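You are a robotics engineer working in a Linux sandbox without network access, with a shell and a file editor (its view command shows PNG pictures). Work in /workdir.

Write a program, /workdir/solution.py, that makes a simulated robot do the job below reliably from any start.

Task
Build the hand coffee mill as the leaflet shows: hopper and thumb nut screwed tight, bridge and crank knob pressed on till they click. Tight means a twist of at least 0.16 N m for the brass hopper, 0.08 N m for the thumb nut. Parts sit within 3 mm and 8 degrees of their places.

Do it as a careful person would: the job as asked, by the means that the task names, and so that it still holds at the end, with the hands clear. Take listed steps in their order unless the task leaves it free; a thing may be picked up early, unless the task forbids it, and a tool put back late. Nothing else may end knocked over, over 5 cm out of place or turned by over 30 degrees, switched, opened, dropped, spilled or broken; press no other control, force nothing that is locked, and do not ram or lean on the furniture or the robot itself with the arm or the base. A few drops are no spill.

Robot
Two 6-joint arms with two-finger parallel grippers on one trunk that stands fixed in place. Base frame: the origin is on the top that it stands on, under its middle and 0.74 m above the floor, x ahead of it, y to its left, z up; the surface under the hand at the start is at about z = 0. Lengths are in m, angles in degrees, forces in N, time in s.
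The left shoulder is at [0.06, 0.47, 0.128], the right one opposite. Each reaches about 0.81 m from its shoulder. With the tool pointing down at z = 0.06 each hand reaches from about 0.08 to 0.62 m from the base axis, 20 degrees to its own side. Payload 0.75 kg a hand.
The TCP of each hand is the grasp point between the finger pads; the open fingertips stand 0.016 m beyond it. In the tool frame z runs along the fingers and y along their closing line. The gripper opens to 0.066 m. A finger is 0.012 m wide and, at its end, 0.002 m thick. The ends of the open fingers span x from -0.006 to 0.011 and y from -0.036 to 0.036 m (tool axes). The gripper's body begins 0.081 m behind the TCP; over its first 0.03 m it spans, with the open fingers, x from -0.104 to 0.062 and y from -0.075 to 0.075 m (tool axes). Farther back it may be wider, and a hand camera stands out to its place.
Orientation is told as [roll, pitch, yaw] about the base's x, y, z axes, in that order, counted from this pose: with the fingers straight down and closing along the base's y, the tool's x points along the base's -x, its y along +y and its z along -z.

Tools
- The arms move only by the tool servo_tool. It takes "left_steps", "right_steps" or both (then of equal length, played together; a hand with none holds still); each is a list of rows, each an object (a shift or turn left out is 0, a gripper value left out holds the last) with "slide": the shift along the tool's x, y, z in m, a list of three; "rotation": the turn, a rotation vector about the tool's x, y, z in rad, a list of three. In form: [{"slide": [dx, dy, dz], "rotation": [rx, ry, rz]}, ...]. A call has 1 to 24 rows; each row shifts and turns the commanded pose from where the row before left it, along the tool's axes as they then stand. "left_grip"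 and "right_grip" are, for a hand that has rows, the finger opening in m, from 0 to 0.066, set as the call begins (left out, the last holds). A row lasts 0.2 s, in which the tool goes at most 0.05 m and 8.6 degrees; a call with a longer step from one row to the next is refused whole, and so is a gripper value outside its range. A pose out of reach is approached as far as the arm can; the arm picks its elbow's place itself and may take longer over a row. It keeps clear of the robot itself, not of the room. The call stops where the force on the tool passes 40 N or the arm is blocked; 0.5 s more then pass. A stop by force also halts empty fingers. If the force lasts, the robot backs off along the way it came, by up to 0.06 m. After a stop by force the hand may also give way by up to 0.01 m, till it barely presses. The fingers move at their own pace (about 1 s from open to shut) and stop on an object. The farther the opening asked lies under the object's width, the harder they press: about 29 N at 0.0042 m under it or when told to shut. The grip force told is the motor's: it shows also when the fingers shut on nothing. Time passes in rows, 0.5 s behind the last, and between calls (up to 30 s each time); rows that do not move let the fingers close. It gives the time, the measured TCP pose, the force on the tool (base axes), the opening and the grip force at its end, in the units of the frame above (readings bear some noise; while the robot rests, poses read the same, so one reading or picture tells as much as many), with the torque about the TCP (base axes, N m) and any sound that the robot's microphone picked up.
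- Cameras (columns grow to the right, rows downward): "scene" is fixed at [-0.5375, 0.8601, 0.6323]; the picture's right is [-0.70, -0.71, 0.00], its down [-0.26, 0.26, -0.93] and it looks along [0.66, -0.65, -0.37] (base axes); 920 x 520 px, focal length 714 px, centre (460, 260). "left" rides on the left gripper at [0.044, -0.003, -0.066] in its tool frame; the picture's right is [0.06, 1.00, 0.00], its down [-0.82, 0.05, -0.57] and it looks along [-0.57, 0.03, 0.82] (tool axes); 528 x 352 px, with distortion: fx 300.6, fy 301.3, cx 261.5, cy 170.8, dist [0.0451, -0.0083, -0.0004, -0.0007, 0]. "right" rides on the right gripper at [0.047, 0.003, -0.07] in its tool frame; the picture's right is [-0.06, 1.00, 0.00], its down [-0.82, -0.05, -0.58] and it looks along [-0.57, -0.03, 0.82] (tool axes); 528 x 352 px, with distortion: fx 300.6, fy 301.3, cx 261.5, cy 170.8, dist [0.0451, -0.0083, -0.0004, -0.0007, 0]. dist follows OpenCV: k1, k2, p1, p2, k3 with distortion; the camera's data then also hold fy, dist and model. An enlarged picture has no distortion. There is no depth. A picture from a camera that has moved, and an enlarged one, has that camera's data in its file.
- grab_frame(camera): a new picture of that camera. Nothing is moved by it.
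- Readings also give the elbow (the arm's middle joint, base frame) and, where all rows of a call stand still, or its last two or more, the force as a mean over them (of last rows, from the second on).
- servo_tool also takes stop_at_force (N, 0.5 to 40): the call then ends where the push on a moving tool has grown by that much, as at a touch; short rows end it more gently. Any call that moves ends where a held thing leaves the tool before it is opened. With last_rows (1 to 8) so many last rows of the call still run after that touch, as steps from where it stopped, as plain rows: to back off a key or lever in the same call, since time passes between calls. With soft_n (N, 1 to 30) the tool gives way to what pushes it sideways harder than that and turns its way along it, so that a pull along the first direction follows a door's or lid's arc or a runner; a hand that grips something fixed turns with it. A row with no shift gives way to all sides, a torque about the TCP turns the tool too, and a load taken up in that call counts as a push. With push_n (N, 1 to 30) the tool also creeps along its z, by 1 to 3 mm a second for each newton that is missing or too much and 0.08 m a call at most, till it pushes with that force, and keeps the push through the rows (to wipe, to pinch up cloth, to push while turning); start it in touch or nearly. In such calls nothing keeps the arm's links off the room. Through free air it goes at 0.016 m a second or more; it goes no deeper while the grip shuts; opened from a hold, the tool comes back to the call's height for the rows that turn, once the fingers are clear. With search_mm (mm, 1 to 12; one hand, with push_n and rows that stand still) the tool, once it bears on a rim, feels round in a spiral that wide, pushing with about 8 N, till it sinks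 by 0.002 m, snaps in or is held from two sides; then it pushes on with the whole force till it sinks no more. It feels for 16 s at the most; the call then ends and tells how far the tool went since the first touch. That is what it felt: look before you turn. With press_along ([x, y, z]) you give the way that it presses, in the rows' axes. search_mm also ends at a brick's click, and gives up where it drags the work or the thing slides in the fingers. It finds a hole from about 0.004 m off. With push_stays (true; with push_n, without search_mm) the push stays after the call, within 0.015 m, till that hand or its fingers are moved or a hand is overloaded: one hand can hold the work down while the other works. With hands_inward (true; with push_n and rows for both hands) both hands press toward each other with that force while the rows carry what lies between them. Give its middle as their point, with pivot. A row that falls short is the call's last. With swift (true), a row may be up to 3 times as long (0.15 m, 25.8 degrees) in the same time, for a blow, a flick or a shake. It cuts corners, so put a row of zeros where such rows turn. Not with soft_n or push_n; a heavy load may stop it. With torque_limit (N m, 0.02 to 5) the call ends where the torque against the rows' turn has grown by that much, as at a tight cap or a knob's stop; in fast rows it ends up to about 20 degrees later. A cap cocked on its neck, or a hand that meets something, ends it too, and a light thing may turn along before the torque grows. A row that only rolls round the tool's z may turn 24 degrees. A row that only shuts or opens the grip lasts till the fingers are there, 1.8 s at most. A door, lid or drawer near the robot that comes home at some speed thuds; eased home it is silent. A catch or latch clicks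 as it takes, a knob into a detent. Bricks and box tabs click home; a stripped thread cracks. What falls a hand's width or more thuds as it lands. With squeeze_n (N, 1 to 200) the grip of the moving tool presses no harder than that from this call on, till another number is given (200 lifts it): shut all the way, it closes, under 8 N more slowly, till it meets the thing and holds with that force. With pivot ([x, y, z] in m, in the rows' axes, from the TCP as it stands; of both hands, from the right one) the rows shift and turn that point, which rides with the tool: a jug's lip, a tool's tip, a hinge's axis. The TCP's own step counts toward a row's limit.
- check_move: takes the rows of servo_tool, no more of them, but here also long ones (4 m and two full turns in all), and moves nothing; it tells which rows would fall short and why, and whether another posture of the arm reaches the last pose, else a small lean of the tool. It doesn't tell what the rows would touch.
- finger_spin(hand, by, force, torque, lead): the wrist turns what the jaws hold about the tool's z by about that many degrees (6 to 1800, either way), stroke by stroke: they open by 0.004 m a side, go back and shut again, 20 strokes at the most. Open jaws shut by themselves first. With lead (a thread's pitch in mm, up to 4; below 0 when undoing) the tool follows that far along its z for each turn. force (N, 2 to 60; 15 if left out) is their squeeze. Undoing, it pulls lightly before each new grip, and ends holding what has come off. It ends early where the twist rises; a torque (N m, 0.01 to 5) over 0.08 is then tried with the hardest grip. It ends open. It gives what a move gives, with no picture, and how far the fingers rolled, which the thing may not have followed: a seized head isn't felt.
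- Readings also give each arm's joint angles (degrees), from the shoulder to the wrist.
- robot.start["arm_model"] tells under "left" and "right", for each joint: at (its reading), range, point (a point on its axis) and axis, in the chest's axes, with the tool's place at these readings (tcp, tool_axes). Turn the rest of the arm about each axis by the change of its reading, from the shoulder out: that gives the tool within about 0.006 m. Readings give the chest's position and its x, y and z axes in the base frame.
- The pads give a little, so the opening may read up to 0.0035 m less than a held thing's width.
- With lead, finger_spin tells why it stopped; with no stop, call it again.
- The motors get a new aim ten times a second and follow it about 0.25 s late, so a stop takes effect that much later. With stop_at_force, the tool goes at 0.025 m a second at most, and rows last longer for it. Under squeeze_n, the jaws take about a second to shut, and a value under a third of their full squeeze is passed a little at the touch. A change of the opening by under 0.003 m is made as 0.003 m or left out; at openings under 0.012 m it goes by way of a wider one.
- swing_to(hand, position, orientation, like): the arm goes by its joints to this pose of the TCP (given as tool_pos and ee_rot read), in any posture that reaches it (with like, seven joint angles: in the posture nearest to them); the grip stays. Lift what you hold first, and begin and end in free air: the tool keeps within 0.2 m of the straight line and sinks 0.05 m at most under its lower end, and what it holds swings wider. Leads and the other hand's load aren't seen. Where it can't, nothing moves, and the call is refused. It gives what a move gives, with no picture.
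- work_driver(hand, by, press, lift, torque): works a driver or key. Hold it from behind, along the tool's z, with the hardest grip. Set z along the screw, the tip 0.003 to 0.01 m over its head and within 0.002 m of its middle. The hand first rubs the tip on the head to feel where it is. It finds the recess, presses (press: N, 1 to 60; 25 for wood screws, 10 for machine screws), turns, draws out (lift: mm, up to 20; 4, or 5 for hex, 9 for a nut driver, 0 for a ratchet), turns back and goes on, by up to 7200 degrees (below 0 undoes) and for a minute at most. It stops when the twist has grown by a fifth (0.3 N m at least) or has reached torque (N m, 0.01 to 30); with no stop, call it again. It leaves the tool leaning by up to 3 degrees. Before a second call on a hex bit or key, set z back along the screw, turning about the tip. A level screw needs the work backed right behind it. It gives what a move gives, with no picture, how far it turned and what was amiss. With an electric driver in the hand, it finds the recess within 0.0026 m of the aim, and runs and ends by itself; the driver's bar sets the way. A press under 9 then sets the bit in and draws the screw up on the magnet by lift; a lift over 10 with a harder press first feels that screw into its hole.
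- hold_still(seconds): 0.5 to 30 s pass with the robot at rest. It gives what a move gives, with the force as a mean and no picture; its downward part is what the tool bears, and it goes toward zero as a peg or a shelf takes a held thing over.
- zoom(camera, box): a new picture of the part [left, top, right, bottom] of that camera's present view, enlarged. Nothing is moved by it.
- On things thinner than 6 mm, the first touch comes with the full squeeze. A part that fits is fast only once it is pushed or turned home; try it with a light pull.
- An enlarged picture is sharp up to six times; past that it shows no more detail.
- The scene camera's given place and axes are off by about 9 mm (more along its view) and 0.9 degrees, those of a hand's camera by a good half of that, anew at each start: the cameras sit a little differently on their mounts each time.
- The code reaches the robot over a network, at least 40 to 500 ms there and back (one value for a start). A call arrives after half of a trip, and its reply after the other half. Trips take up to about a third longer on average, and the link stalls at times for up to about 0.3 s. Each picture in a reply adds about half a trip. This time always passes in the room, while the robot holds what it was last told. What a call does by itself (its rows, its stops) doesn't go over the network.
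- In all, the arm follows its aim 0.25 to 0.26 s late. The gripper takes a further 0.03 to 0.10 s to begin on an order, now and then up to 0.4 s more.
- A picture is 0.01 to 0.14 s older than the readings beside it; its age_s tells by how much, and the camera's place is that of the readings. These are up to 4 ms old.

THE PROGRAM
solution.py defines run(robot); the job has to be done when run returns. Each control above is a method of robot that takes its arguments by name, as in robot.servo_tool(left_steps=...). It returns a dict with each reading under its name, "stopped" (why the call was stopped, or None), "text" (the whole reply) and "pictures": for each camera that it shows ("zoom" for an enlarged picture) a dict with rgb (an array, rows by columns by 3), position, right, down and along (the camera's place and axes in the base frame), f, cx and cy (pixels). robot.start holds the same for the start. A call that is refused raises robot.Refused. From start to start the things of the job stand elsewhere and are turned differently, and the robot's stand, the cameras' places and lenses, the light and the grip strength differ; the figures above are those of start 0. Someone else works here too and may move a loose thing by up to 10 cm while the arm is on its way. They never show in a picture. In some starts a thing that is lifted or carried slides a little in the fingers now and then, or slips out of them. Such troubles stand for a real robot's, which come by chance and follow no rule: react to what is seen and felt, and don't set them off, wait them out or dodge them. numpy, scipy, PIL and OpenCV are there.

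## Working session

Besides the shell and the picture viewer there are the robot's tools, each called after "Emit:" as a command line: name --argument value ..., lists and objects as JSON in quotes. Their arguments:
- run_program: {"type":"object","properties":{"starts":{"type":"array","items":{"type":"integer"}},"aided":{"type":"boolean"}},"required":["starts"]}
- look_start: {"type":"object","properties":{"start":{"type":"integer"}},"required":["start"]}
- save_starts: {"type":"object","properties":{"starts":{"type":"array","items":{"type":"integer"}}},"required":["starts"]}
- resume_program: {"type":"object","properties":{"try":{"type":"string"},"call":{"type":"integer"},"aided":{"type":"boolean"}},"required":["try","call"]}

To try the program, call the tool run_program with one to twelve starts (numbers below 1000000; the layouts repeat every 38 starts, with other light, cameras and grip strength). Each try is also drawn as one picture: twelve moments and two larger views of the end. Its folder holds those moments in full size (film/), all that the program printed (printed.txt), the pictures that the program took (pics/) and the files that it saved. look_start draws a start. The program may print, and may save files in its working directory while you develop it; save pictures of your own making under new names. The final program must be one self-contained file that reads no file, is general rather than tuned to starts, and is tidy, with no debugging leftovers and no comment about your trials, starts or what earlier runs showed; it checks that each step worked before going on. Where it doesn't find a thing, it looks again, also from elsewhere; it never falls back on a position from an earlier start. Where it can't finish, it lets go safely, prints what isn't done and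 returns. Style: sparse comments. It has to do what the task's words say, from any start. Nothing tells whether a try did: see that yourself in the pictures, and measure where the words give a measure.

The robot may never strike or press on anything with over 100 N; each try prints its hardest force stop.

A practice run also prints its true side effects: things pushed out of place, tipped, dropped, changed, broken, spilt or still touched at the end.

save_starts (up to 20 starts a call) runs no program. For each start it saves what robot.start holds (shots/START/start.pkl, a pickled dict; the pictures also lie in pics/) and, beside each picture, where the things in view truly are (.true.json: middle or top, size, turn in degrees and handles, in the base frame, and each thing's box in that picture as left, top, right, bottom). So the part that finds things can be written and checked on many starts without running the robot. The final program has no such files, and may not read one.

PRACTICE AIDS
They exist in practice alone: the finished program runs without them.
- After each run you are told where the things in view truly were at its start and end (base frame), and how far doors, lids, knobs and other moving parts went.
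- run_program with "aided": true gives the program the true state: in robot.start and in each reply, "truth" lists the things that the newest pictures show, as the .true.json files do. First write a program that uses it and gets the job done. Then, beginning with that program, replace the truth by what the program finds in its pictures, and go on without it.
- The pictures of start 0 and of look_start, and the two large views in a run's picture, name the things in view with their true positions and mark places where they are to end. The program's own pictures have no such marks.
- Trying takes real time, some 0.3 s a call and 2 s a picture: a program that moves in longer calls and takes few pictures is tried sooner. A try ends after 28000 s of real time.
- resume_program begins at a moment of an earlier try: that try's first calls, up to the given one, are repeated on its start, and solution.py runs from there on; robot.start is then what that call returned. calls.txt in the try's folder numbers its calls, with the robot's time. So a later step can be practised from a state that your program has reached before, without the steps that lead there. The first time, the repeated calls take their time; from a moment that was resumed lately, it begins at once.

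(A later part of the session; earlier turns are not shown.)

```bash
cd /workdir; cat src/p0_base.py src/p1_shape.py src/p2_parts.py
```

```text
"""Builds the hand coffee mill: every part is found and steered by fitting its outline in the hand cameras."""
from copy import copy
from functools import lru_cache
from itertools import product

import numpy as np
import cv2
from numpy.lib.stride_tricks import sliding_window_view
from scipy.spatial import ConvexHull
from scipy.spatial.transform import Rotation

MM = 1e-3
DEG = np.pi / 180
EX, EY, EZ = np.eye(3)


# ---------------------------------------------------------------- poses

def unit(v):
    v = np.asarray(v, float)
    return v / (np.linalg.norm(v, axis=-1, keepdims=True) + 1e-12)


def norm(v):
    return float(np.linalg.norm(v))


def wrap(angle, period=2 * np.pi):
    return (angle + period / 2) % period - period / 2


def rot(vector):
    return cv2.Rodrigues(np.asarray(vector, float))[0]


def rotvec(matrix):
    return Rotation.from_matrix(matrix[:3, :3]).as_rotvec()


def pose(p=(0, 0, 0), turn=None):
    T = np.eye(4)
    T[:3, 3] = p
    if turn is not None:
        turn = np.asarray(turn, float)
        T[:3, :3] = turn if turn.ndim == 2 else rot(turn)
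    return T


def inv(T):
    return pose(-T[:3, :3].T @ T[:3, 3], T[:3, :3].T)


def apply(T, points):
    return np.asarray(points) @ T[:3, :3].T + T[:3, 3]


def shifted(T, by):
    return pose(T[:3, 3] + by, T[:3, :3])


def nudged(T, step):
    """Shifts a pose and turns it about its own origin, both in the outer axes."""
    return pose(T[:3, 3] + step[:3], rot(step[3:]) @ T[:3, :3])


def gap_to(A, B):
    return np.r_[B[:3, 3] - A[:3, 3], rotvec(B[:3, :3] @ A[:3, :3].T)]


def squared_up(matrix):
    u, _, v = np.linalg.svd(np.asarray(matrix, float))
    return u @ v


def turn_between(a, b):
    axis = np.cross(unit(a), unit(b))
    return unit(axis) * np.arctan2(norm(axis), unit(a) @ unit(b))


def heading(v):
    return float(np.arctan2(v[1], v[0]))


def level(angle):
    return np.array([np.cos(angle), np.sin(angle), 0.0])


def tilt_of(T):
    return float(np.arccos(np.clip(T[2, 2], -1, 1)))


# ---------------------------------------------------------------- shapes

class Shape:
    """Solids that hide what lies behind them, and the edges that show in a picture. Built in mm."""

    def __init__(self):
        self.points, self.tangents, self.weights = np.zeros((0, 3)), np.zeros((0, 3)), np.zeros(0)
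        self.bands, self.walls, self.hulls = np.zeros((0, 6)), [], []
        self.corners = np.zeros((0, 3))

    def _add(self, points, tangents, weight):
        self.points = np.vstack([self.points, points * MM])
        self.tangents = np.vstack([self.tangents, tangents])
        self.weights = np.r_[self.weights, np.full(len(points), weight)]
        return self

    def circle(self, r, z, n=40, at=(0, 0), weight=1.0, arc=(0, 360)):
        a = (arc[0] + (np.arange(n) + 0.5) / n * (arc[1] - arc[0])) * DEG
        ring = np.c_[at[0] + r * np.cos(a), at[1] + r * np.sin(a), np.full(n, z)]
        return self._add(ring, np.c_[-np.sin(a), np.cos(a), np.zeros(n)], weight)

    def line(self, a, b, n=12, weight=1.0):
        a, b = np.array(a, float), np.array(b, float)
        s = (np.arange(n)[:, None] + 0.5) / n
        return self._add(a + s * (b - a), np.tile(unit(b - a), (n, 1)), weight)

    def loop(self, corners, n=12, weight=1.0):
        for a, b in zip(corners, corners[1:] + corners[:1]):
            self.line(a, b, n, weight)
        return self

    def wall(self, r0, z0, r1, z1, n=8, at=(0, 0), weight=1.0):
        """The two outlines of a round wall, which depend on where it is seen from."""
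        self.walls.append((np.array([r0, z0, r1, z1, *at]) * MM, n, weight))
        return self

    def lathe(self, profile, at=(0, 0)):
        p = np.array(profile, float)
        bands = np.c_[p, np.roll(p, -1, 0), np.tile(at, (len(p), 1))]
        self.bands = np.vstack([self.bands, bands[np.maximum(bands[:, 0], bands[:, 2]) > 0] * MM])
        r, a = p[:, 0].max(), np.arange(12) * np.pi / 6
        rims = [np.c_[at[0] + r * np.cos(a), at[1] + r * np.sin(a), np.full(12, z)] for z in (p[:, 1].min(), p[:, 1].max())]
        self.corners = np.vstack([self.corners, np.vstack(rims) * MM])
        return self

    def hull(self, corners):
        corners = np.array(corners, float) * MM
        self.hulls.append(np.unique(ConvexHull(corners).equations.round(9), axis=0))
        self.corners = np.vstack([self.corners, corners])
        return self

    def block(self, xs, ys, zs):
        return self.hull([(x, y, z) for x in xs for y in ys for z in zs])

    def turned(self, profile, unseen=(), walls=(), at=(0, 0)):
        """A round solid with a circle at each corner of its profile."""
        for k, (r, z) in enumerate(profile):
            if r > 0 and k not in unseen:
                self.circle(r, z, int(np.clip(3 * r, 14, 48)), at)
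        for k in walls:
            self.wall(*profile[k], *profile[k + 1], int(np.clip(0.7 * abs(profile[k + 1][1] - profile[k][1]), 4, 16)), at)
        return self.lathe(profile, at)

    def bare(self):
        edges = copy(self)
        edges.hulls = []
        return edges

    def edges(self, eye):
        points, tangents, weights = [self.points], [self.tangents], [self.weights]
        for (r0, z0, r1, z1, x, y), n, weight in self.walls:
            e = eye - (x, y, 0)
            cosine = (r0 + (r1 - r0) * (e[2] - z0) / (z1 - z0)) / (np.hypot(e[0], e[1]) + 1e-9)
            for side in (-1, 1):
                out = level(heading(e) + side * np.arccos(np.clip(cosine, -1, 1)))
                a, b = out * (r0 + 2e-5) + (x, y, z0), out * (r1 + 2e-5) + (x, y, z1)
                points.append(a + (np.arange(n)[:, None] + 0.5) / n * (b - a))
                tangents.append(np.tile(unit(b - a), (n, 1)))
                weights.append(np.full(n, weight if abs(cosine) < 0.98 else 0.0))
        return np.vstack(points), np.vstack(tangents), np.concatenate(weights)

    def hides(self, points, eye, skin=0.5 * MM):
        """Which of the points cannot be seen from the eye."""
        rays = eye - points
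        reach = np.linalg.norm(rays, axis=1)
        rays = rays / reach[:, None]
        hidden = np.zeros(len(points), bool)
        with np.errstate(divide='ignore', invalid='ignore'):
            for planes in self.hulls:
                rate = rays @ planes[:, :3].T
                t = -(points @ planes[:, :3].T + planes[:, 3]) / np.where(abs(rate) < 1e-9, 1e-9, rate)
                first = np.maximum(np.where(rate < 0, t, -1).max(1), 0)
                hidden |= np.minimum(np.where(rate >= 0, t, 9).min(1), reach) - first > skin
            if len(self.bands):
                r0, z0, r1, z1, x, y = self.bands.T
                px, py, pz = points[:, :1] - x, points[:, 1:2] - y, points[:, 2:] - z0
                dx, dy, dz = rays[:, :1], rays[:, 1:2], rays[:, 2:]
                flat = abs(z1 - z0) < 1e-7
                t = -pz / dz
                r = np.hypot(px + t * dx, py + t * dy)
                hit = flat & (t > skin) & (t < reach[:, None]) & ((r - r0) * (r - r1) < 0)
                slope = (r1 - r0) / np.where(flat, 1, z1 - z0)
                rim = r0 + slope * pz
                a = dx * dx + dy * dy - (slope * dz) ** 2
                b = px * dx + py * dy - rim * slope * dz
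                root = np.sqrt(b * b - a * (px * px + py * py - rim * rim))
                for t in ((-b + root) / a, (-b - root) / a):
                    z = pz + t * dz
                    hit |= ~flat & (t > skin) & (t < reach[:, None]) & (z * (z - z1 + z0) < 0)
                hidden |= hit.any(1)
        return hidden


class Group:
    """Several shapes, each at its pose, taken as one."""

    def __init__(self, members):
        self.members = [(shape, T, inv(T)) for shape, T in members]
        self.corners = np.vstack([apply(T, shape.corners) for shape, T in members])

    def edges(self, eye):
        each = [(T, *shape.edges(apply(back, eye))) for shape, T, back in self.members]
        return [np.concatenate(same) for same in zip(*[(apply(T, p), t @ T[:3, :3].T, w) for T, p, t, w in each])]

    def hides(self, points, eye):
        hidden = np.zeros(len(points), bool)
        for shape, _, back in self.members:
            hidden[~hidden] = shape.hides(apply(back, points[~hidden]), apply(back, eye))
        return hidden


# ---------------------------------------------------------------- the kit (mm, each part standing on z = 0)

def oblong(x, y, z):
    return [(-x, -y, z), (x, -y, z), (x, y, z), (-x, y, z)]


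def hexagon(across, z):
    return [tuple(level((k + 0.5) * np.pi / 3) * across / np.sqrt(3) + z * EZ) for k in range(6)]


def case_shape(front=True):
    s = Shape()
    s.block((-61.5, 61.5), (-61.5, 61.5), (2, 14.2)).loop(oblong(61.5, 61.5, 14.3), 10).loop(oblong(61.5, 61.5, 2), 10, 0.6)
    s.block((-56, 56), (-56, 56), (56, 76)).loop(oblong(56, 56, 76), 16).loop(oblong(56, 56, 56), 10, 0.6)
    for x, y, _ in oblong(1, 1, 0):
        s.line((56 * x, 56 * y, 56), (56 * x, 56 * y, 76), 4).line((52 * x, 52 * y, 14), (52 * x, 52 * y, 56), 6)
    a, b, c, d = oblong(52, 52, 14.3)
    s.line(b, c, 10).line(c, d, 10).line(d, a, 10)
    if front:
        s.block((-52, -28.6), (-52, 52), (14, 56)).block((28.6, 52), (-52, 52), (14, 56)).block((-29, 29), (40, 52), (14, 56))
        for x in (-1, 1):
            s.line((52 * x, -52, 14.3), (28.6 * x, -52, 14.3), 4).line((28.6 * x, -52, 14), (28.6 * x, -52, 56), 8)
    else:
        s.block((-52, 52), (-52, 52), (14, 56)).line(a, b, 10)
    collar = [(34, 76.05), (34, 80), (26.5, 80), (26.5, 90), (24.4, 90), (23.5, 89), (23.5, 80), (12.2, 80), (11.3, 79.1), (11.3, 76.05)]
    return s.turned(collar, (5, 8), (2,)).circle(4.25, 76.05, 14)


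def drawer_shape():
    s, w, l, h, t = Shape(), 27.6, 45, 39.7, 3.1
    s.block((-w, t - w), (-l, l), (0, h)).block((w - t, w), (-l, l), (0, h)).block((-w, w), (-l, l), (0, 2))
    s.block((-w, w), (-l, t - l), (0, h)).block((-w, w), (l - t, l), (0, h))
    s.loop(oblong(w, l, h), 14).loop(oblong(w, l, 0), 14).loop(oblong(w - t, l - t, h), 14).loop(oblong(w - t, l - t, 2), 10, 0.5)
    for x, y, _ in oblong(w, l, 0):
        s.line((x, y, 0), (x, y, h), 8)
    rims = [[(8 * np.cos(a), y, 20 + 8 * np.sin(a)) for a in np.arange(12) * np.pi / 6] for y in (-64, -54)]
    return s.hull(rims[0] + rims[1]).loop(rims[0], 2).loop(rims[1], 2).line(rims[0][0], rims[1][0], 6).line(rims[0][6], rims[1][6], 6)


def spindle_shape():
    profile = [(0, 0), (3, 0), (4, 1), (4, 24.5), (7, 24.5), (7, 26.7), (4, 26.7), (4, 68), (4, 110.7), (3.4, 110.8),
               (3.4, 118.8), (2.95, 118.9), (2.95, 127.4), (1.9, 129), (0, 129)]
    s = Shape().turned(profile, (7, 9, 10, 11, 12), (2, 4, 6, 7, 11, 12))
    return s.wall(3.8, 111, 3.8, 118, 5, weight=0.5)


def crank_shape():
    s = Shape().lathe([(3.7, 0), (10, 0), (10, 8), (3.7, 8)]).wall(10, 0, 10, 8, 5).loop(hexagon(7.2, 8), 3)
    s.block((9, 85), (-5.2, 5.2), (0.2, 6.8))
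    for z in (0, 8):
        s.circle(10, z, 32, arc=(32, 328))
    for z in (0.2, 6.8):
        s.line((11, -5.2, z), (85, -5.2, z), 16).line((11, 5.2, z), (85, 5.2, z), 16).line((85, -5.2, z), (85, 5.2, z), 4)
    return s.turned([(0, 6.8), (4, 6.8), (4, 25), (2.8, 26), (0, 26)], (2,), (1,), (78, 0))


def bridge_shape():
    s = Shape().turned([(25.7, 0), (25.7, 6), (30, 6), (30, 14), (22, 14), (22, 0)], (1,), (0, 2))
    return s.turned([(14.6, 3), (14.6, 14), (12.1, 14), (11.3, 13.2), (11.3, 10), (4.7, 10), (4.7, 3)], (3, 6))


def board_shape():
    return Shape().block((-140, 140), (-130, 130), (0, 9)).loop(oblong(140, 130, 9), 40)


def leaflet_shape():
    s = Shape().block((0, 300), (-210, 210), (-3, 0)).line((0, -210, 0), (0, 210, 0), 60)
    return s.line((0, -210, 0), (80, -210, 0)).line((0, 210, 0), (80, 210, 0))


class Kind:
    """A part: its outline, its paint, its grips and its bulk as rounded boxes (middle, half sizes, corner radius).

    A grip is (x, y, width, height of the fingertips, top of the gripped face, direction of the hand or None for any).
    The paint is a test of colour: weights for the logarithms of red, green and blue, and the least sum.
    """

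    def __init__(self, name, shape, paint=None, grips=(), bulk=None):
        self.name, self.shape, self.paint, self.grips = name, shape, paint, grips
        low, high = shape.corners.min(0), shape.corners.max(0)
        self.middle, self.size, self.height, self.radius = (low + high) / 2, norm(high - low), high[2], -low[0]
        self.round = not shape.hulls
        r, h = self.radius / MM, self.height / MM / 2
        self.bulk = np.array(bulk or [(0, 0, h, r, r, h, r)], float) * MM


def round_part(profile, unseen=(), walls=(0,)):
    return Shape().turned(profile, unseen, walls)


def across(width, top, *tips):
    return [(0, 0, width, tip, top, None) for tip in tips]


RED, BLUE, BRASS = (1, -2, 1, 0.15), (-1, 0, 1, 0.15), (-1, 2, -1, 0.25)
WOOD, STEEL, DARK, LIGHT = (1, 0, -1, 0.35), (-1, 0, 1, -0.4), (0, -1, 0, -4.7), (0, 1, 0, 5.1)
PLAIN_CASE = case_shape(False)
JAMBS = Shape().line((-28.4, -52, 16), (-28.4, -52, 50), 16).line((28.4, -52, 16), (28.4, -52, 50), 16)
CASE = Kind('case', case_shape(), None, across(53, 90, 81.5),
            [(0, 0, 7, 61.5, 61.5, 7, 0), (0, 0, 45, 56, 56, 31, 0), (0, 0, 83, 26.5, 26.5, 7, 26.5)])
DRAWER = Kind('drawer', drawer_shape(), WOOD, [(0, y, 56, 20, 40, way) for y in (-28, -18) for way in (90, -90)],
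              [(0, 0, 20, 28, 45, 20, 0), (0, -55, 20, 8, 10, 8, 0)])
BEARING = Kind('bearing', round_part([(4.9, 0), (11, 0), (11, 8), (4.9, 8), (4.3, 7.4), (4.3, 0.6)], (4, 5), (1,))
               .circle(9.2, 8, 28).circle(6.05, 8, 20).circle(9.2, 0, 28).circle(6.05, 0, 20), RED, across(22, 8, 3.3))
SPINDLE = Kind('spindle', spindle_shape(), STEEL, across(8, 110, 38, 55), [(0, 0, 64.5, 4, 4, 64.5, 4)])
CONE = Kind('cone burr', round_part([(14, 0), (14, 9), (12.1, 9), (8, 20), (4.3, 20), (4.3, 0)], (2,), (0, 2)),
            STEEL, across(28, 9, 2.5))
RING = Kind('ring burr', round_part([(23, 0), (23, 26), (20, 26), (15, 0)]), BLUE, across(46, 26, 16))
HOPPER = Kind('hopper', round_part([(30, 0), (30, 62), (27, 62), (27, 32.5), (19.3, 21), (26.6, 20), (26.6, 0)], (5,)),
              BRASS, across(60, 62, 28, 38))
BRIDGE = Kind('bridge', bridge_shape(), DARK, across(60, 14, 7.5))
LID = Kind('lid', round_part([(30, 0), (30, 9), (28, 11), (4.5, 11), (4.5, 5.6), (26, 5.6), (26, 0)], (5,)),
           WOOD, across(60, 9, 2.5))
SPACER = Kind('spacer', round_part([(5.15, 0), (9, 0), (9, 8), (5.15, 8), (4.35, 7.2), (4.35, 0.8)], (4, 5), (1,)),
              LIGHT, across(18, 8, 2))
CRANK = Kind('crank', crank_shape(), DARK,
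             [(x, 0, 10.4, 1.8, 6.8, way) for x in (20, 35) for way in (0, 180)] + [(78, 0, 8, 11, 25, way) for way in (90, -90)],
             [(0, 0, 4, 10, 10, 4, 10), (47, 0, 3.5, 38, 5.2, 3.5, 0), (78, 0, 13, 4, 4, 13, 4)])
NUT = Kind('thumb nut', round_part([(4, 0), (11.75, 0), (11.75, 14.6), (0, 15), (0, 8), (3, 8)], (5,), (1,)),
           BRASS, across(24, 14.6, 4))
KNOB = Kind('crank knob', round_part([(5, 0), (13.9, 0), (13.9, 25), (11.9, 30), (0, 32), (0, 20), (4, 20)], (2, 6), (1, 2)),
            DARK, across(28, 25, 10))

SLAB, RAILS = (0, 0, 4.5, 140, 130, 4.5, 0), [(0, y, 12.5, 20, 3, 3.5, 0) for y in (30, 90)]
BURR_BOARD = Kind('burr board', board_shape(), bulk=[SLAB])
HOLDER = Kind('holder', Shape().lathe([(0, 0), (10.5, 0), (10.5, 25), (0, 25)]))
HOLDER_PLACE = pose((0.085, 0.085, 0.01))
CRANK_BOARD = Kind('crank board', board_shape(), bulk=[SLAB, *RAILS])
LEAFLET = Kind('leaflet', leaflet_shape(), bulk=[(150, 0, -50, 150, 210, 50, 0)])
LEAFLET_SLOPE = pose((0, 0, 3 * MM), -EY * 62 * DEG)
```

```bash
cd /workdir; cat src/p3_fit.py src/p4_arm.py
```

```text
# ---------------------------------------------------------------- fitting a shape to pictures

SLIDE = 24


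class View:
    """An undistorted picture, the camera's pose and what of the robot stands in the way."""

    def __init__(self, picture):
        self.rgb = picture['rgb']
        self.f, self.centre = picture['f'], np.array([picture['cx'], picture['cy']]) - 0.5
        self.size = np.array(self.rgb.shape[1::-1])
        self.told = pose(picture['position'], squared_up(np.c_[picture['right'], picture['down'], picture['along']]))
        self.camera, self.blockers, self.grains = self.told, [], {}
        self.tone = cv2.GaussianBlur(self.rgb.astype(np.float32), (0, 0), 0.7) + 25

    @property
    def eye(self):
        return self.camera[:3, 3]

    def local(self, points):
        return (np.asarray(points) - self.eye) @ self.camera[:3, :3]

    def pixels(self, points):
        points = self.local(points)
        return points[..., :2] / np.maximum(points[..., 2:], 1e-3) * self.f + self.centre

    def rays(self, pixels):
        xy = (np.asarray(pixels, float) - self.centre) / self.f
        return unit(np.concatenate([xy, np.ones_like(xy[..., :1])], -1) @ self.camera[:3, :3].T)

    def at_height(self, pixels, z):
        rays = self.rays(pixels)
        return self.eye + rays * ((z - self.eye[2]) / np.minimum(rays[..., 2:], -0.02))

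    def inside(self, pixels, margin=2):
        return ((pixels > margin) & (pixels < self.size - 1 - margin)).all(-1)

    def steps(self, pixels, normals, reach):
        """The change in tone along each normal from -reach to reach pixels, and the tone there."""
        along = np.arange(-reach - 1, reach + 2, dtype=np.float32)[None, :, None]
        line = pixels[:, None].astype(np.float32) + along * normals[:, None].astype(np.float32)
        aside = (normals[:, None, ::-1] * (1, -1)).astype(np.float32)
        tone = sum(cv2.remap(self.tone, line + k * aside, None, cv2.INTER_LINEAR, borderMode=cv2.BORDER_REPLICATE)
                   for k in (-2.5, -1.25, 0, 1.25, 2.5)) / 5
        change = (tone[:, 2:] - tone[:, :-2]) / 2
        grey = change.mean(2, keepdims=True)
        return np.sqrt(grey[..., 0] ** 2 + 2 * ((change - grey) ** 2).mean(2)), tone[:, 1:-1].mean(2)

    def grain(self, pitch):
        """The direction of the edges, doubled and weighed by how clear they are, in cells of so many pixels."""
        if pitch not in self.grains:
            soft = np.log(cv2.GaussianBlur(self.tone, (0, 0), 0.35 * pitch))
            small = cv2.resize(soft, None, fx=1 / pitch, fy=1 / pitch, interpolation=cv2.INTER_AREA)
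            gx, gy = (cv2.Sobel(small, cv2.CV_32F, *d, ksize=3, scale=0.125) for d in ((1, 0), (0, 1)))
            xx, xy, yy = (gx * gx).mean(2), (gx * gy).mean(2), (gy * gy).mean(2)
            size = np.sqrt(xx + yy)
            worth = clarity(0.7 * size) * size / np.maximum(cv2.dilate(size, np.ones((3, 3))), 1e-6) / (xx + yy + 1e-9)
            self.grains[pitch] = [np.pad(a * worth, SLIDE + 2) for a in (xx - yy, 2 * xy)]
        return self.grains[pitch]


def outline(view, shape, T, blockers=()):
    """The visible edge points of a shape: places, pixels, normals in the picture, weights and indices."""
    eye = apply(inv(T), view.eye)
    local, tangents, weights = shape.edges(eye)
    points = apply(T, local)
    pixels = view.pixels(points)
    keep = np.flatnonzero((weights > 0) & (view.local(points)[:, 2] > 0.01) & view.inside(pixels, 3))
    keep = keep[~shape.hides(local[keep], eye)]
    for other, where in [*view.blockers, *blockers]:
        back = inv(where)
        keep = keep[~other.hides(apply(back, points[keep]), apply(back, view.eye))]
    points, pixels = points[keep], pixels[keep]
    way = unit(view.pixels(points + 1e-4 * tangents[keep] @ T[:3, :3].T) - pixels)
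    return points, pixels, way[:, ::-1] * (1, -1), weights[keep], keep


def clarity(strength):
    return strength ** 2 / (strength ** 2 + 0.022 ** 2)


def nearest_edges(view, pixels, normals, spread):
    """For each point the likeliest edge along its normal: its distance in pixels and how much it counts."""
    reach = int(np.clip(2.5 * spread, 3, 60))
    s, tone = view.steps(pixels, normals, reach)
    peak = (s[:, 1:-1] >= s[:, :-2]) & (s[:, 1:-1] > s[:, 2:])
    mid = (s / tone)[:, 1:-1]
    away = np.arange(1 - reach, reach)
    worth = peak * clarity(mid) * (mid / (mid.max(1, keepdims=True) + 1e-9)) ** 0.3 * np.exp(-0.5 * (away / spread) ** 2)
    rows, best = np.arange(len(s)), worth.argmax(1)
    a, b, c = s[rows, best], s[rows, best + 1], s[rows, best + 2]
    return away[best] + np.clip(0.5 * (a - c) / (a - 2 * b + c - 1e-9), -0.5, 0.5), (clarity(mid) * peak)[rows, best]


def pixel_rates(view, points, normals, origin):
    """How far each point moves along its normal for a shift of the shape and a turn about its origin."""
    local = view.local(points)
    shift = view.f / local[:, 2:] * np.c_[normals, -(normals * local[:, :2]).sum(1) / local[:, 2]] @ view.camera[:3, :3].T
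    return np.c_[shift, np.cross(points - origin, shift)]


def stiffness(shift, turn):
    return np.diag(1 / np.r_[np.broadcast_to(shift, 3), np.broadcast_to(turn, 3)] ** 2)


class Fit:
    def __init__(self, T, score, count, firmness):
        self.T, self.score, self.count, self.firmness = T, score, count, firmness


def refine(views, shape, T, prior, blockers=(), spreads=(6, 4, 3, 2, 1.5, 1.2), around=None):
    """Moves the pose till the shape's edges lie on the pictures' edges; the prior ties it to where it is expected."""
    around = T if around is None else around
    score, count, H = 0.0, 0, np.zeros((6, 6))
    for spread in spreads:
        rates, misses, counts, weights = [], [], [], []
        for view in views:
            points, pixels, normals, weight, _ = outline(view, shape, T, blockers)
            if len(points):
                miss, clear = nearest_edges(view, pixels, normals, spread)
                rates.append(pixel_rates(view, points, normals, T[:3, 3]))
                misses.append(miss)
                counts.append(clear * weight)
                weights.append(weight)
        if not rates:
            return Fit(T, 0.0, 0, H)
        J, miss, worth = np.vstack(rates), np.concatenate(misses), np.concatenate(counts)
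        pull, step = gap_to(T, around), np.zeros(6)
        for _ in range(4):
            w = worth / (1 + ((miss - J @ step) / (0.6 * spread)) ** 2) ** 2 / (0.7 + 0.5 * spread) ** 2
            H = (J.T * w) @ J
            step = np.linalg.solve(H + prior, J.T @ (w * miss) + prior @ pull)
        T = nudged(T, step)
        count = len(miss)
        score = float(worth @ np.exp(-0.5 * (miss - J @ step) ** 2) / np.concatenate(weights).sum())
    return Fit(T, score, count, H)


def slide_search(view, shape, T, reach, blockers=(), keep=3, same_height=False, finest=1.5):
    """The poses, shifted across the picture by up to so many pixels, at which most edges are met."""
    points, pixels, normals, weights, _ = outline(view, shape, T, blockers)
    if len(pixels) < 12:
        return []
    pitch = max(finest, np.ceil(2 * reach / SLIDE) / 2)
    radius = max(int(reach / pitch), 1)
    u, v = (np.round((pixels + 0.5) / pitch - 0.5).astype(int) + SLIDE + 2 - radius).T
    cos2, sin2 = (sliding_window_view(a, (2 * radius + 1,) * 2)[v, u] for a in view.grain(pitch))
    nx, ny = normals.T.astype(np.float32)[..., None, None]
    total = np.tensordot(weights.astype(np.float32), np.maximum(cos2 * (nx * nx - ny * ny) + sin2 * (2 * nx * ny), 0) ** 2, 1)
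    away = np.arange(-radius, radius + 1)
    total = cv2.GaussianBlur(total, (0, 0), 0.6) * (1 - 0.1 * (away ** 2 + away[:, None] ** 2) / radius ** 2)
    rows, cols = np.nonzero(total >= cv2.dilate(total, np.ones((5, 5))))
    anchor, found = points.mean(0), []
    for k in np.argsort(-total[rows, cols])[:keep]:
        pixel = view.pixels(anchor) + pitch * np.array([away[cols[k]], away[rows[k]]])
        there = view.at_height(pixel, anchor[2]) if same_height else view.eye + view.rays(pixel) * norm(anchor - view.eye)
        found.append((float(total[rows[k], cols[k]] / weights.sum()), shifted(T, there - anchor)))
    return found


def match(view, shape, T, prior, reach, blockers=(), depths=None):
    """The best fit within reach of the expected pose: at its height, or else at these shares of its distance."""
    ray = apply(T, shape.corners.mean(0)) - view.eye
    pixels = min(reach * view.f / norm(ray), 170)
    starts = [T] + [start for depth in depths or (1,)
                    for _, start in slide_search(view, shape, shifted(T, (depth - 1) * ray), pixels, blockers, 2, not depths)]
    fits = [refine([view], shape, start, prior, blockers, (10, 8, 6, 4, 3, 2, 1.5, 1.2)[0 if depths else 2:]) for start in starts]
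    return max(fits, key=lambda fit: fit.score * min(fit.count, 40))

# ---------------------------------------------------------------- one arm

FINGERS_DOWN = np.diag([-1.0, 1.0, -1.0])
OPEN = 0.066
TIP = 0.016
SAG = np.array([0, 2.5, 1.95, 6.4, 2.05, 0]) * DEG
PLAY = np.array([0.25, 0.12, 0.1, 0.12, 0.06, 0.32]) * DEG
LOADED_PLAY = np.array([0, 1.2, 1.1, 0, 0, 0]) * DEG
JITTER = np.array([0.07, 0.12, 0.22, 0.2, 0.25, 0.2]) * DEG
GAIN = np.array([43, 265, 227, 10.4, 37, 10.4])
ERROR_SIZES = np.r_[np.array([1.5, 1.2, 1.2, 4, 4, 4]) * DEG, [4 * MM] * 3, [0.45 * DEG] * 3, np.array([1.0, 1.5, 2.0, 2.0]) * DEG]


class Trouble(Exception):
    pass


def hand_turn(facing, lean=0.0):
    """The tool's axes: the camera looks toward `facing`, and the fingers lean that way from straight down."""
    return rot(EZ * facing) @ rot(-EY * lean) @ FINGERS_DOWN


class Arm:
    """Kinematics and motion. Poses are true ones: the errors learnt from pictures are taken into account."""

    def __init__(self, robot, side):
        self.robot, self.side = robot, side
        self.sign = 1 if side == 'left' else -1
        start, used = robot.start, [0, 1, 3, 4, 5, 6]
        model = start['arm_model'][side]
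        chest = pose(start['chest position'], squared_up(np.transpose(start['chest axes'])))
        self.q0 = np.array(model['at'])[used] * DEG
        self.limits = np.array(model['range'])[used] * DEG
        self.pivots = apply(chest, np.array(model['point'])[used])
        self.axes = unit(np.array(model['axis'])[used]) @ chest[:3, :3].T
        self.home = chest @ pose(model['tcp'], squared_up(np.transpose(model['tool_axes'])))
        self.shoulder = self.pivots[1]
        picture = start['pictures'][side]
        self.told_mount = inv(self.home) @ View(picture).told
        self.lens = picture['f'], np.array([picture['cx'], picture['cy']]), np.array(picture['rgb'].shape[1::-1])
        self.errors = np.zeros(16)
        self.q, self.gap, self.twist, self.force = self.q0.copy(), start[side + '_finger_gap'], 0.0, 0.0
        self.lag = np.zeros(6)
        self.drift = np.zeros((6, 2))
        self.drift_doubt = np.tile(np.diag([0.25, 0.1]) ** 2 * DEG ** 2, (6, 1, 1))
        self.aim = self.chain(self.q - SAG * self.load(self.q))[0]
        self.held, self.dropped = None, None
        self.lost, self.clicked, self.parked, self.busy = False, False, False, False

    def chain(self, q):
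        R, t = np.eye(3), np.zeros(3)
        axes, pivots = np.empty((6, 3)), np.empty((6, 3))
        for j in range(6):
            axes[j], pivots[j] = R @ self.axes[j], R @ self.pivots[j] + t
            R = R @ rot(self.axes[j] * (q[j] - self.q0[j]))
            t = pivots[j] - R @ self.pivots[j]
        T = pose(t, R) @ self.home
        return T, np.vstack([np.cross(axes, T[:3, 3] - pivots).T, axes.T]), pivots

    def load(self, q):
        T, J, _ = self.chain(q)
        return J.T @ np.r_[-EZ, 0.1 * T[1, 2], -0.1 * T[0, 2], 0]

    def bend(self, q):
        return self.errors[:6] + np.r_[0, self.errors[12:], 0] * self.load(q)

    def tool(self, q=None):
        q = self.q if q is None else q
        return self.chain(q + self.bend(q))[0]

    @property
    def mount(self):
        return self.told_mount @ pose(self.errors[6:9], self.errors[9:12])

    def invert(self, T, q):
        q = q.copy()
        for _ in range(25):
            now, J, _ = self.chain(q)
            miss = gap_to(now, T)
            if abs(miss).max() < 1e-6:
                return q
            step = np.linalg.solve(J.T @ J + 1e-7 * np.eye(6), J.T @ miss)
            q += step / max(1, abs(step).max() / 0.5)
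        return None

    def solve(self, T, near=None):
        """The motor angles for a true pose, or None."""
        if near is None:
            wrist = T[:3, 3] - 0.2 * T[:3, 2] - self.shoulder
            if norm(wrist) > 0.6:
                return None
            near = np.array([0, 0, 100, 0, 75, 0]) * DEG
            near[0] = wrap(self.q0[0] + self.axes[0, 2] * (heading(wrist) - heading(self.pivots[4] - self.shoulder)))
            seed = self.chain(near)[0]
            near[5] = rotvec(seed.T[:3, :3] @ rot(turn_between(T[:3, 2], seed[:3, 2])) @ T[:3, :3])[2] * (self.axes[5] @ self.home[:3, 2])
            q = self.solve(T, near)
            if q is not None and q[4] + self.errors[4] < 0:
                q = self.solve(T, np.r_[q[:3], q[3] + np.pi, -q[4] - 2 * self.errors[4], q[5] + np.pi])
            return None if q is None else wrap(q)
        q = self.invert(T, near + self.bend(near))
        return None if q is None else q - self.bend(q - self.errors[:6])

    def room(self, q):
        """The least angle left to a joint's end or to a stretched or flipped posture."""
        if q is None:
            return -1.0
        return float(min((q - self.limits[:, 0]).min(), (self.limits[:, 1] - q).min(), q[2] - 27 * DEG, 156 * DEG - q[2], q[4] - 12 * DEG))

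    def read(self, reply):
        side = self.side
        if side + '_tool_pos' in reply:
            turn = Rotation.from_euler('xyz', reply[side + '_ee_rot'], degrees=True).as_matrix() @ FINGERS_DOWN
            q = np.array(reply[side + '_joint angles'])[[0, 1, 3, 4, 5, 6]] * DEG
            fine = self.invert(pose(reply[side + '_tool_pos'], turn), q)
            self.q = fine if fine is not None and abs(fine - q).max() < DEG else q
            self.gap, self.twist = reply[side + '_finger_gap'], -np.array(reply[side + '_torque']) @ turn[:, 2]
            self.force = norm(reply[side + '_ft_force'])
            self.clicked |= 'snap' in reply['text'] or 'click' in reply['text']

    def aim_for(self, q, lag, force=None):
        """What to command for the motors to rest at q, pushing with a force."""
        push = 0 if force is None else self.chain(q)[1][:3].T @ force / GAIN
        load = self.load(q)
        return q - SAG * load - self.drift[:, 0] + (PLAY + LOADED_PLAY * abs(load) + self.drift[:, 1]) * lag + push

    def send(self, aims, grip=None, **options):
        """Plays commanded joint angles, one a row. True if the torque limit ended it; any other stop is trouble."""
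        rows = []
        for q in aims:
            T = self.chain(q)[0]
            first, gap = self.aim, gap_to(self.aim, T)
            parts = int(max(norm(gap[:3]) / 0.048, norm(gap[3:]) / (8.3 * DEG))) + 1
            for k in range(1, parts + 1):
                goal = nudged(first, gap * k / parts)
                step, self.aim = inv(self.aim) @ goal, goal
                rows.append({'slide': step[:3, 3].tolist(), 'rotation': rotvec(step).tolist()})
        if grip is not None:
            options[self.side + '_grip'] = float(np.clip(grip, 0, OPEN))
        rows = rows or [{'slide': [0.0, 0.0, 0.0]}]
        for first in range(0, len(rows), 24):
            reply = self.robot.servo_tool(**{self.side + '_steps': rows[first:first + 24]}, **options)
            options.pop(self.side + '_grip', None)
            self.read(reply)
            if reply['stopped'] or 'short' in reply['text']:
                tight = 'torque grew' in reply['text']
                self.aim, self.lag, self.lost = self.chain(self.q if tight else self.aim_for(self.q, 0))[0], np.zeros(6), True
                if tight:
                    return True
                if self.held and 'left the tool' in reply['text']:
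                    self.lose()
                raise Trouble('the %s arm %s' % (self.side, (reply['stopped'] or 'fell short').split(';')[0]))
        return False

    def lose(self):
        self.dropped, self.held = Thing(self.held.kind, self.tool() @ self.held.T), None

    def play(self, path, grip=None, learn=True, force=None):
        """Follows motor angles, leading each joint by its friction, and then takes the lead off so that it rests."""
        aims, before, start = [], self.q, self.q
        for q in path:
            self.lag = np.clip(self.lag + (q - before) / (0.03 * DEG), -1, 1)
            aims.append(self.aim_for(q, self.lag, force))
            before = q
        lag, self.lag = self.lag, np.zeros(6)
        self.send(aims + aims[-1:] * 2 + [self.aim_for(before, self.lag, force)], grip)
        if learn and force is None:
            self.learn(start, before, lag)

    def learn(self, start, goal, lag):
        """Updates each joint's sag and friction from where it came to rest."""
        miss = self.q - goal
        if self.lost or abs(miss).max() > 1.4 * DEG:
            self.aim, self.lost = self.chain(self.aim_for(self.q, 0))[0], False
            return
        stirred = np.maximum(abs(goal - start), abs(self.q - start)) > 0.1 * DEG
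        for j in np.flatnonzero(stirred & (abs(lag) > 0.99)):
            doubt = self.drift_doubt[j] + np.diag([0.04 * DEG + min(0.01 * abs(goal - start).max(), 0.12 * DEG), 0.015 * DEG]) ** 2
            h = np.array([1, -lag[j]])
            gain = doubt @ h / (h @ doubt @ h + JITTER[j] ** 2)
            self.drift[j] += gain * miss[j]
            self.drift_doubt[j] = doubt - np.outer(gain, h @ doubt)

    @staticmethod
    def timing(rows):
        n = int(np.ceil(rows + min(2.0, 1.5 * rows)))
        speed = np.minimum(np.minimum(np.arange(n) + 0.5, n - 0.5 - np.arange(n)), 2.5)
        return np.cumsum(speed) / speed.sum()

    def straight(self, T, speed):
        q, first = self.q, self.tool()
        gap, path = gap_to(first, T), []
        for s in self.timing(max(norm(gap[:3]) / (0.2 * speed), norm(gap[3:]) / (6.5 * DEG), 0.01)):
            q = self.solve(nudged(first, gap * s), q)
            if self.room(q) < -8 * DEG or (q < self.limits[:, 0]).any() or (q > self.limits[:, 1]).any():
                raise Trouble('a pose is out of reach of the %s arm' % self.side)
            path.append(q)
        return path

    def move(self, T, speed=0.1, grip=None, learn=True, force=None):
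        self.play(self.straight(T, speed), grip, learn, force)

    def relax(self):
        self.play([self.q], learn=False)

    def roll(self, to, push=0.0, rate=8, **options):
        """Turns the last joint alone, while the hand pushes down."""
        start, rows = self.q, int(abs(to - self.q[5]) / DEG / rate) + 1
        down = self.solve(shifted(self.tool(), -2 * MM * EZ), start) - start
        lag = np.clip(down / (0.1 * DEG), -1, 1) * (push > 0) * (0, 1, 1, 0, 1, 0)
        lag[5] = np.sign(to - start[5])
        angles = np.linspace(start[5], to, rows + 1)[1:]
        return self.send([self.aim_for(np.r_[start[:5], angle], lag, -EZ * push) for angle in angles], **options)

    def settle(self, T, within=0.6 * MM, tries=4):
        """Corrects the rest position till the fingertips are that close to the pose."""
        for _ in range(tries):
            if self.miss(T) < within:
                break
            self.move(T, 0.05)

    def miss(self, T):
        gap = gap_to(self.tool(), T)
        return max(norm(gap[:3] * (1, 1, 0.6)), 0.06 * norm(gap[3:]))

    def grip(self, opening):
        self.send([], opening)

    def look(self, target=None, size=None):
        """A picture that just holds a ball of that size at the target; else the whole view."""
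        f, centre, full = self.lens
        box = np.r_[0, 0, full]
        if target is not None:
            p = apply(inv(self.tool() @ self.mount), target)
            half = np.clip(f * size / 2 / max(p[2], 0.02), full[1] / 12, full[1] / 2) * np.array([full[0] / full[1], 1])
            middle = np.clip(centre + f * p[:2] / max(p[2], 0.02), half, full - half)
            box = np.r_[middle - half, middle + half]
        return self.snap(box)

    def snap(self, box):
        view = View(self.robot.zoom(camera=self.side, box=[int(round(v)) for v in box])['pictures']['zoom'])
        q = self.invert(view.told @ inv(self.told_mount), self.q)
        if q is not None and abs(q - self.q).max() < 2 * DEG:
            self.q = q
        view.arm, view.q, view.tool, view.camera = self, self.q, self.tool(), self.camera()
        view.blockers = [(finger_shape(round(self.gap / MM, 1)), view.tool)]
        if self.held:
            view.blockers.append((self.held.kind.shape, view.tool @ self.held.T))
        return view

    def camera(self, q=None):
        return self.tool(q) @ self.mount

    def pose_to_see(self, target, facing, lean, distance):
        turn = hand_turn(facing, lean)
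        eye = np.asarray(target) - turn @ self.mount[:3, 2] * distance
        return pose(eye - turn @ self.mount[:3, 3], turn)
```

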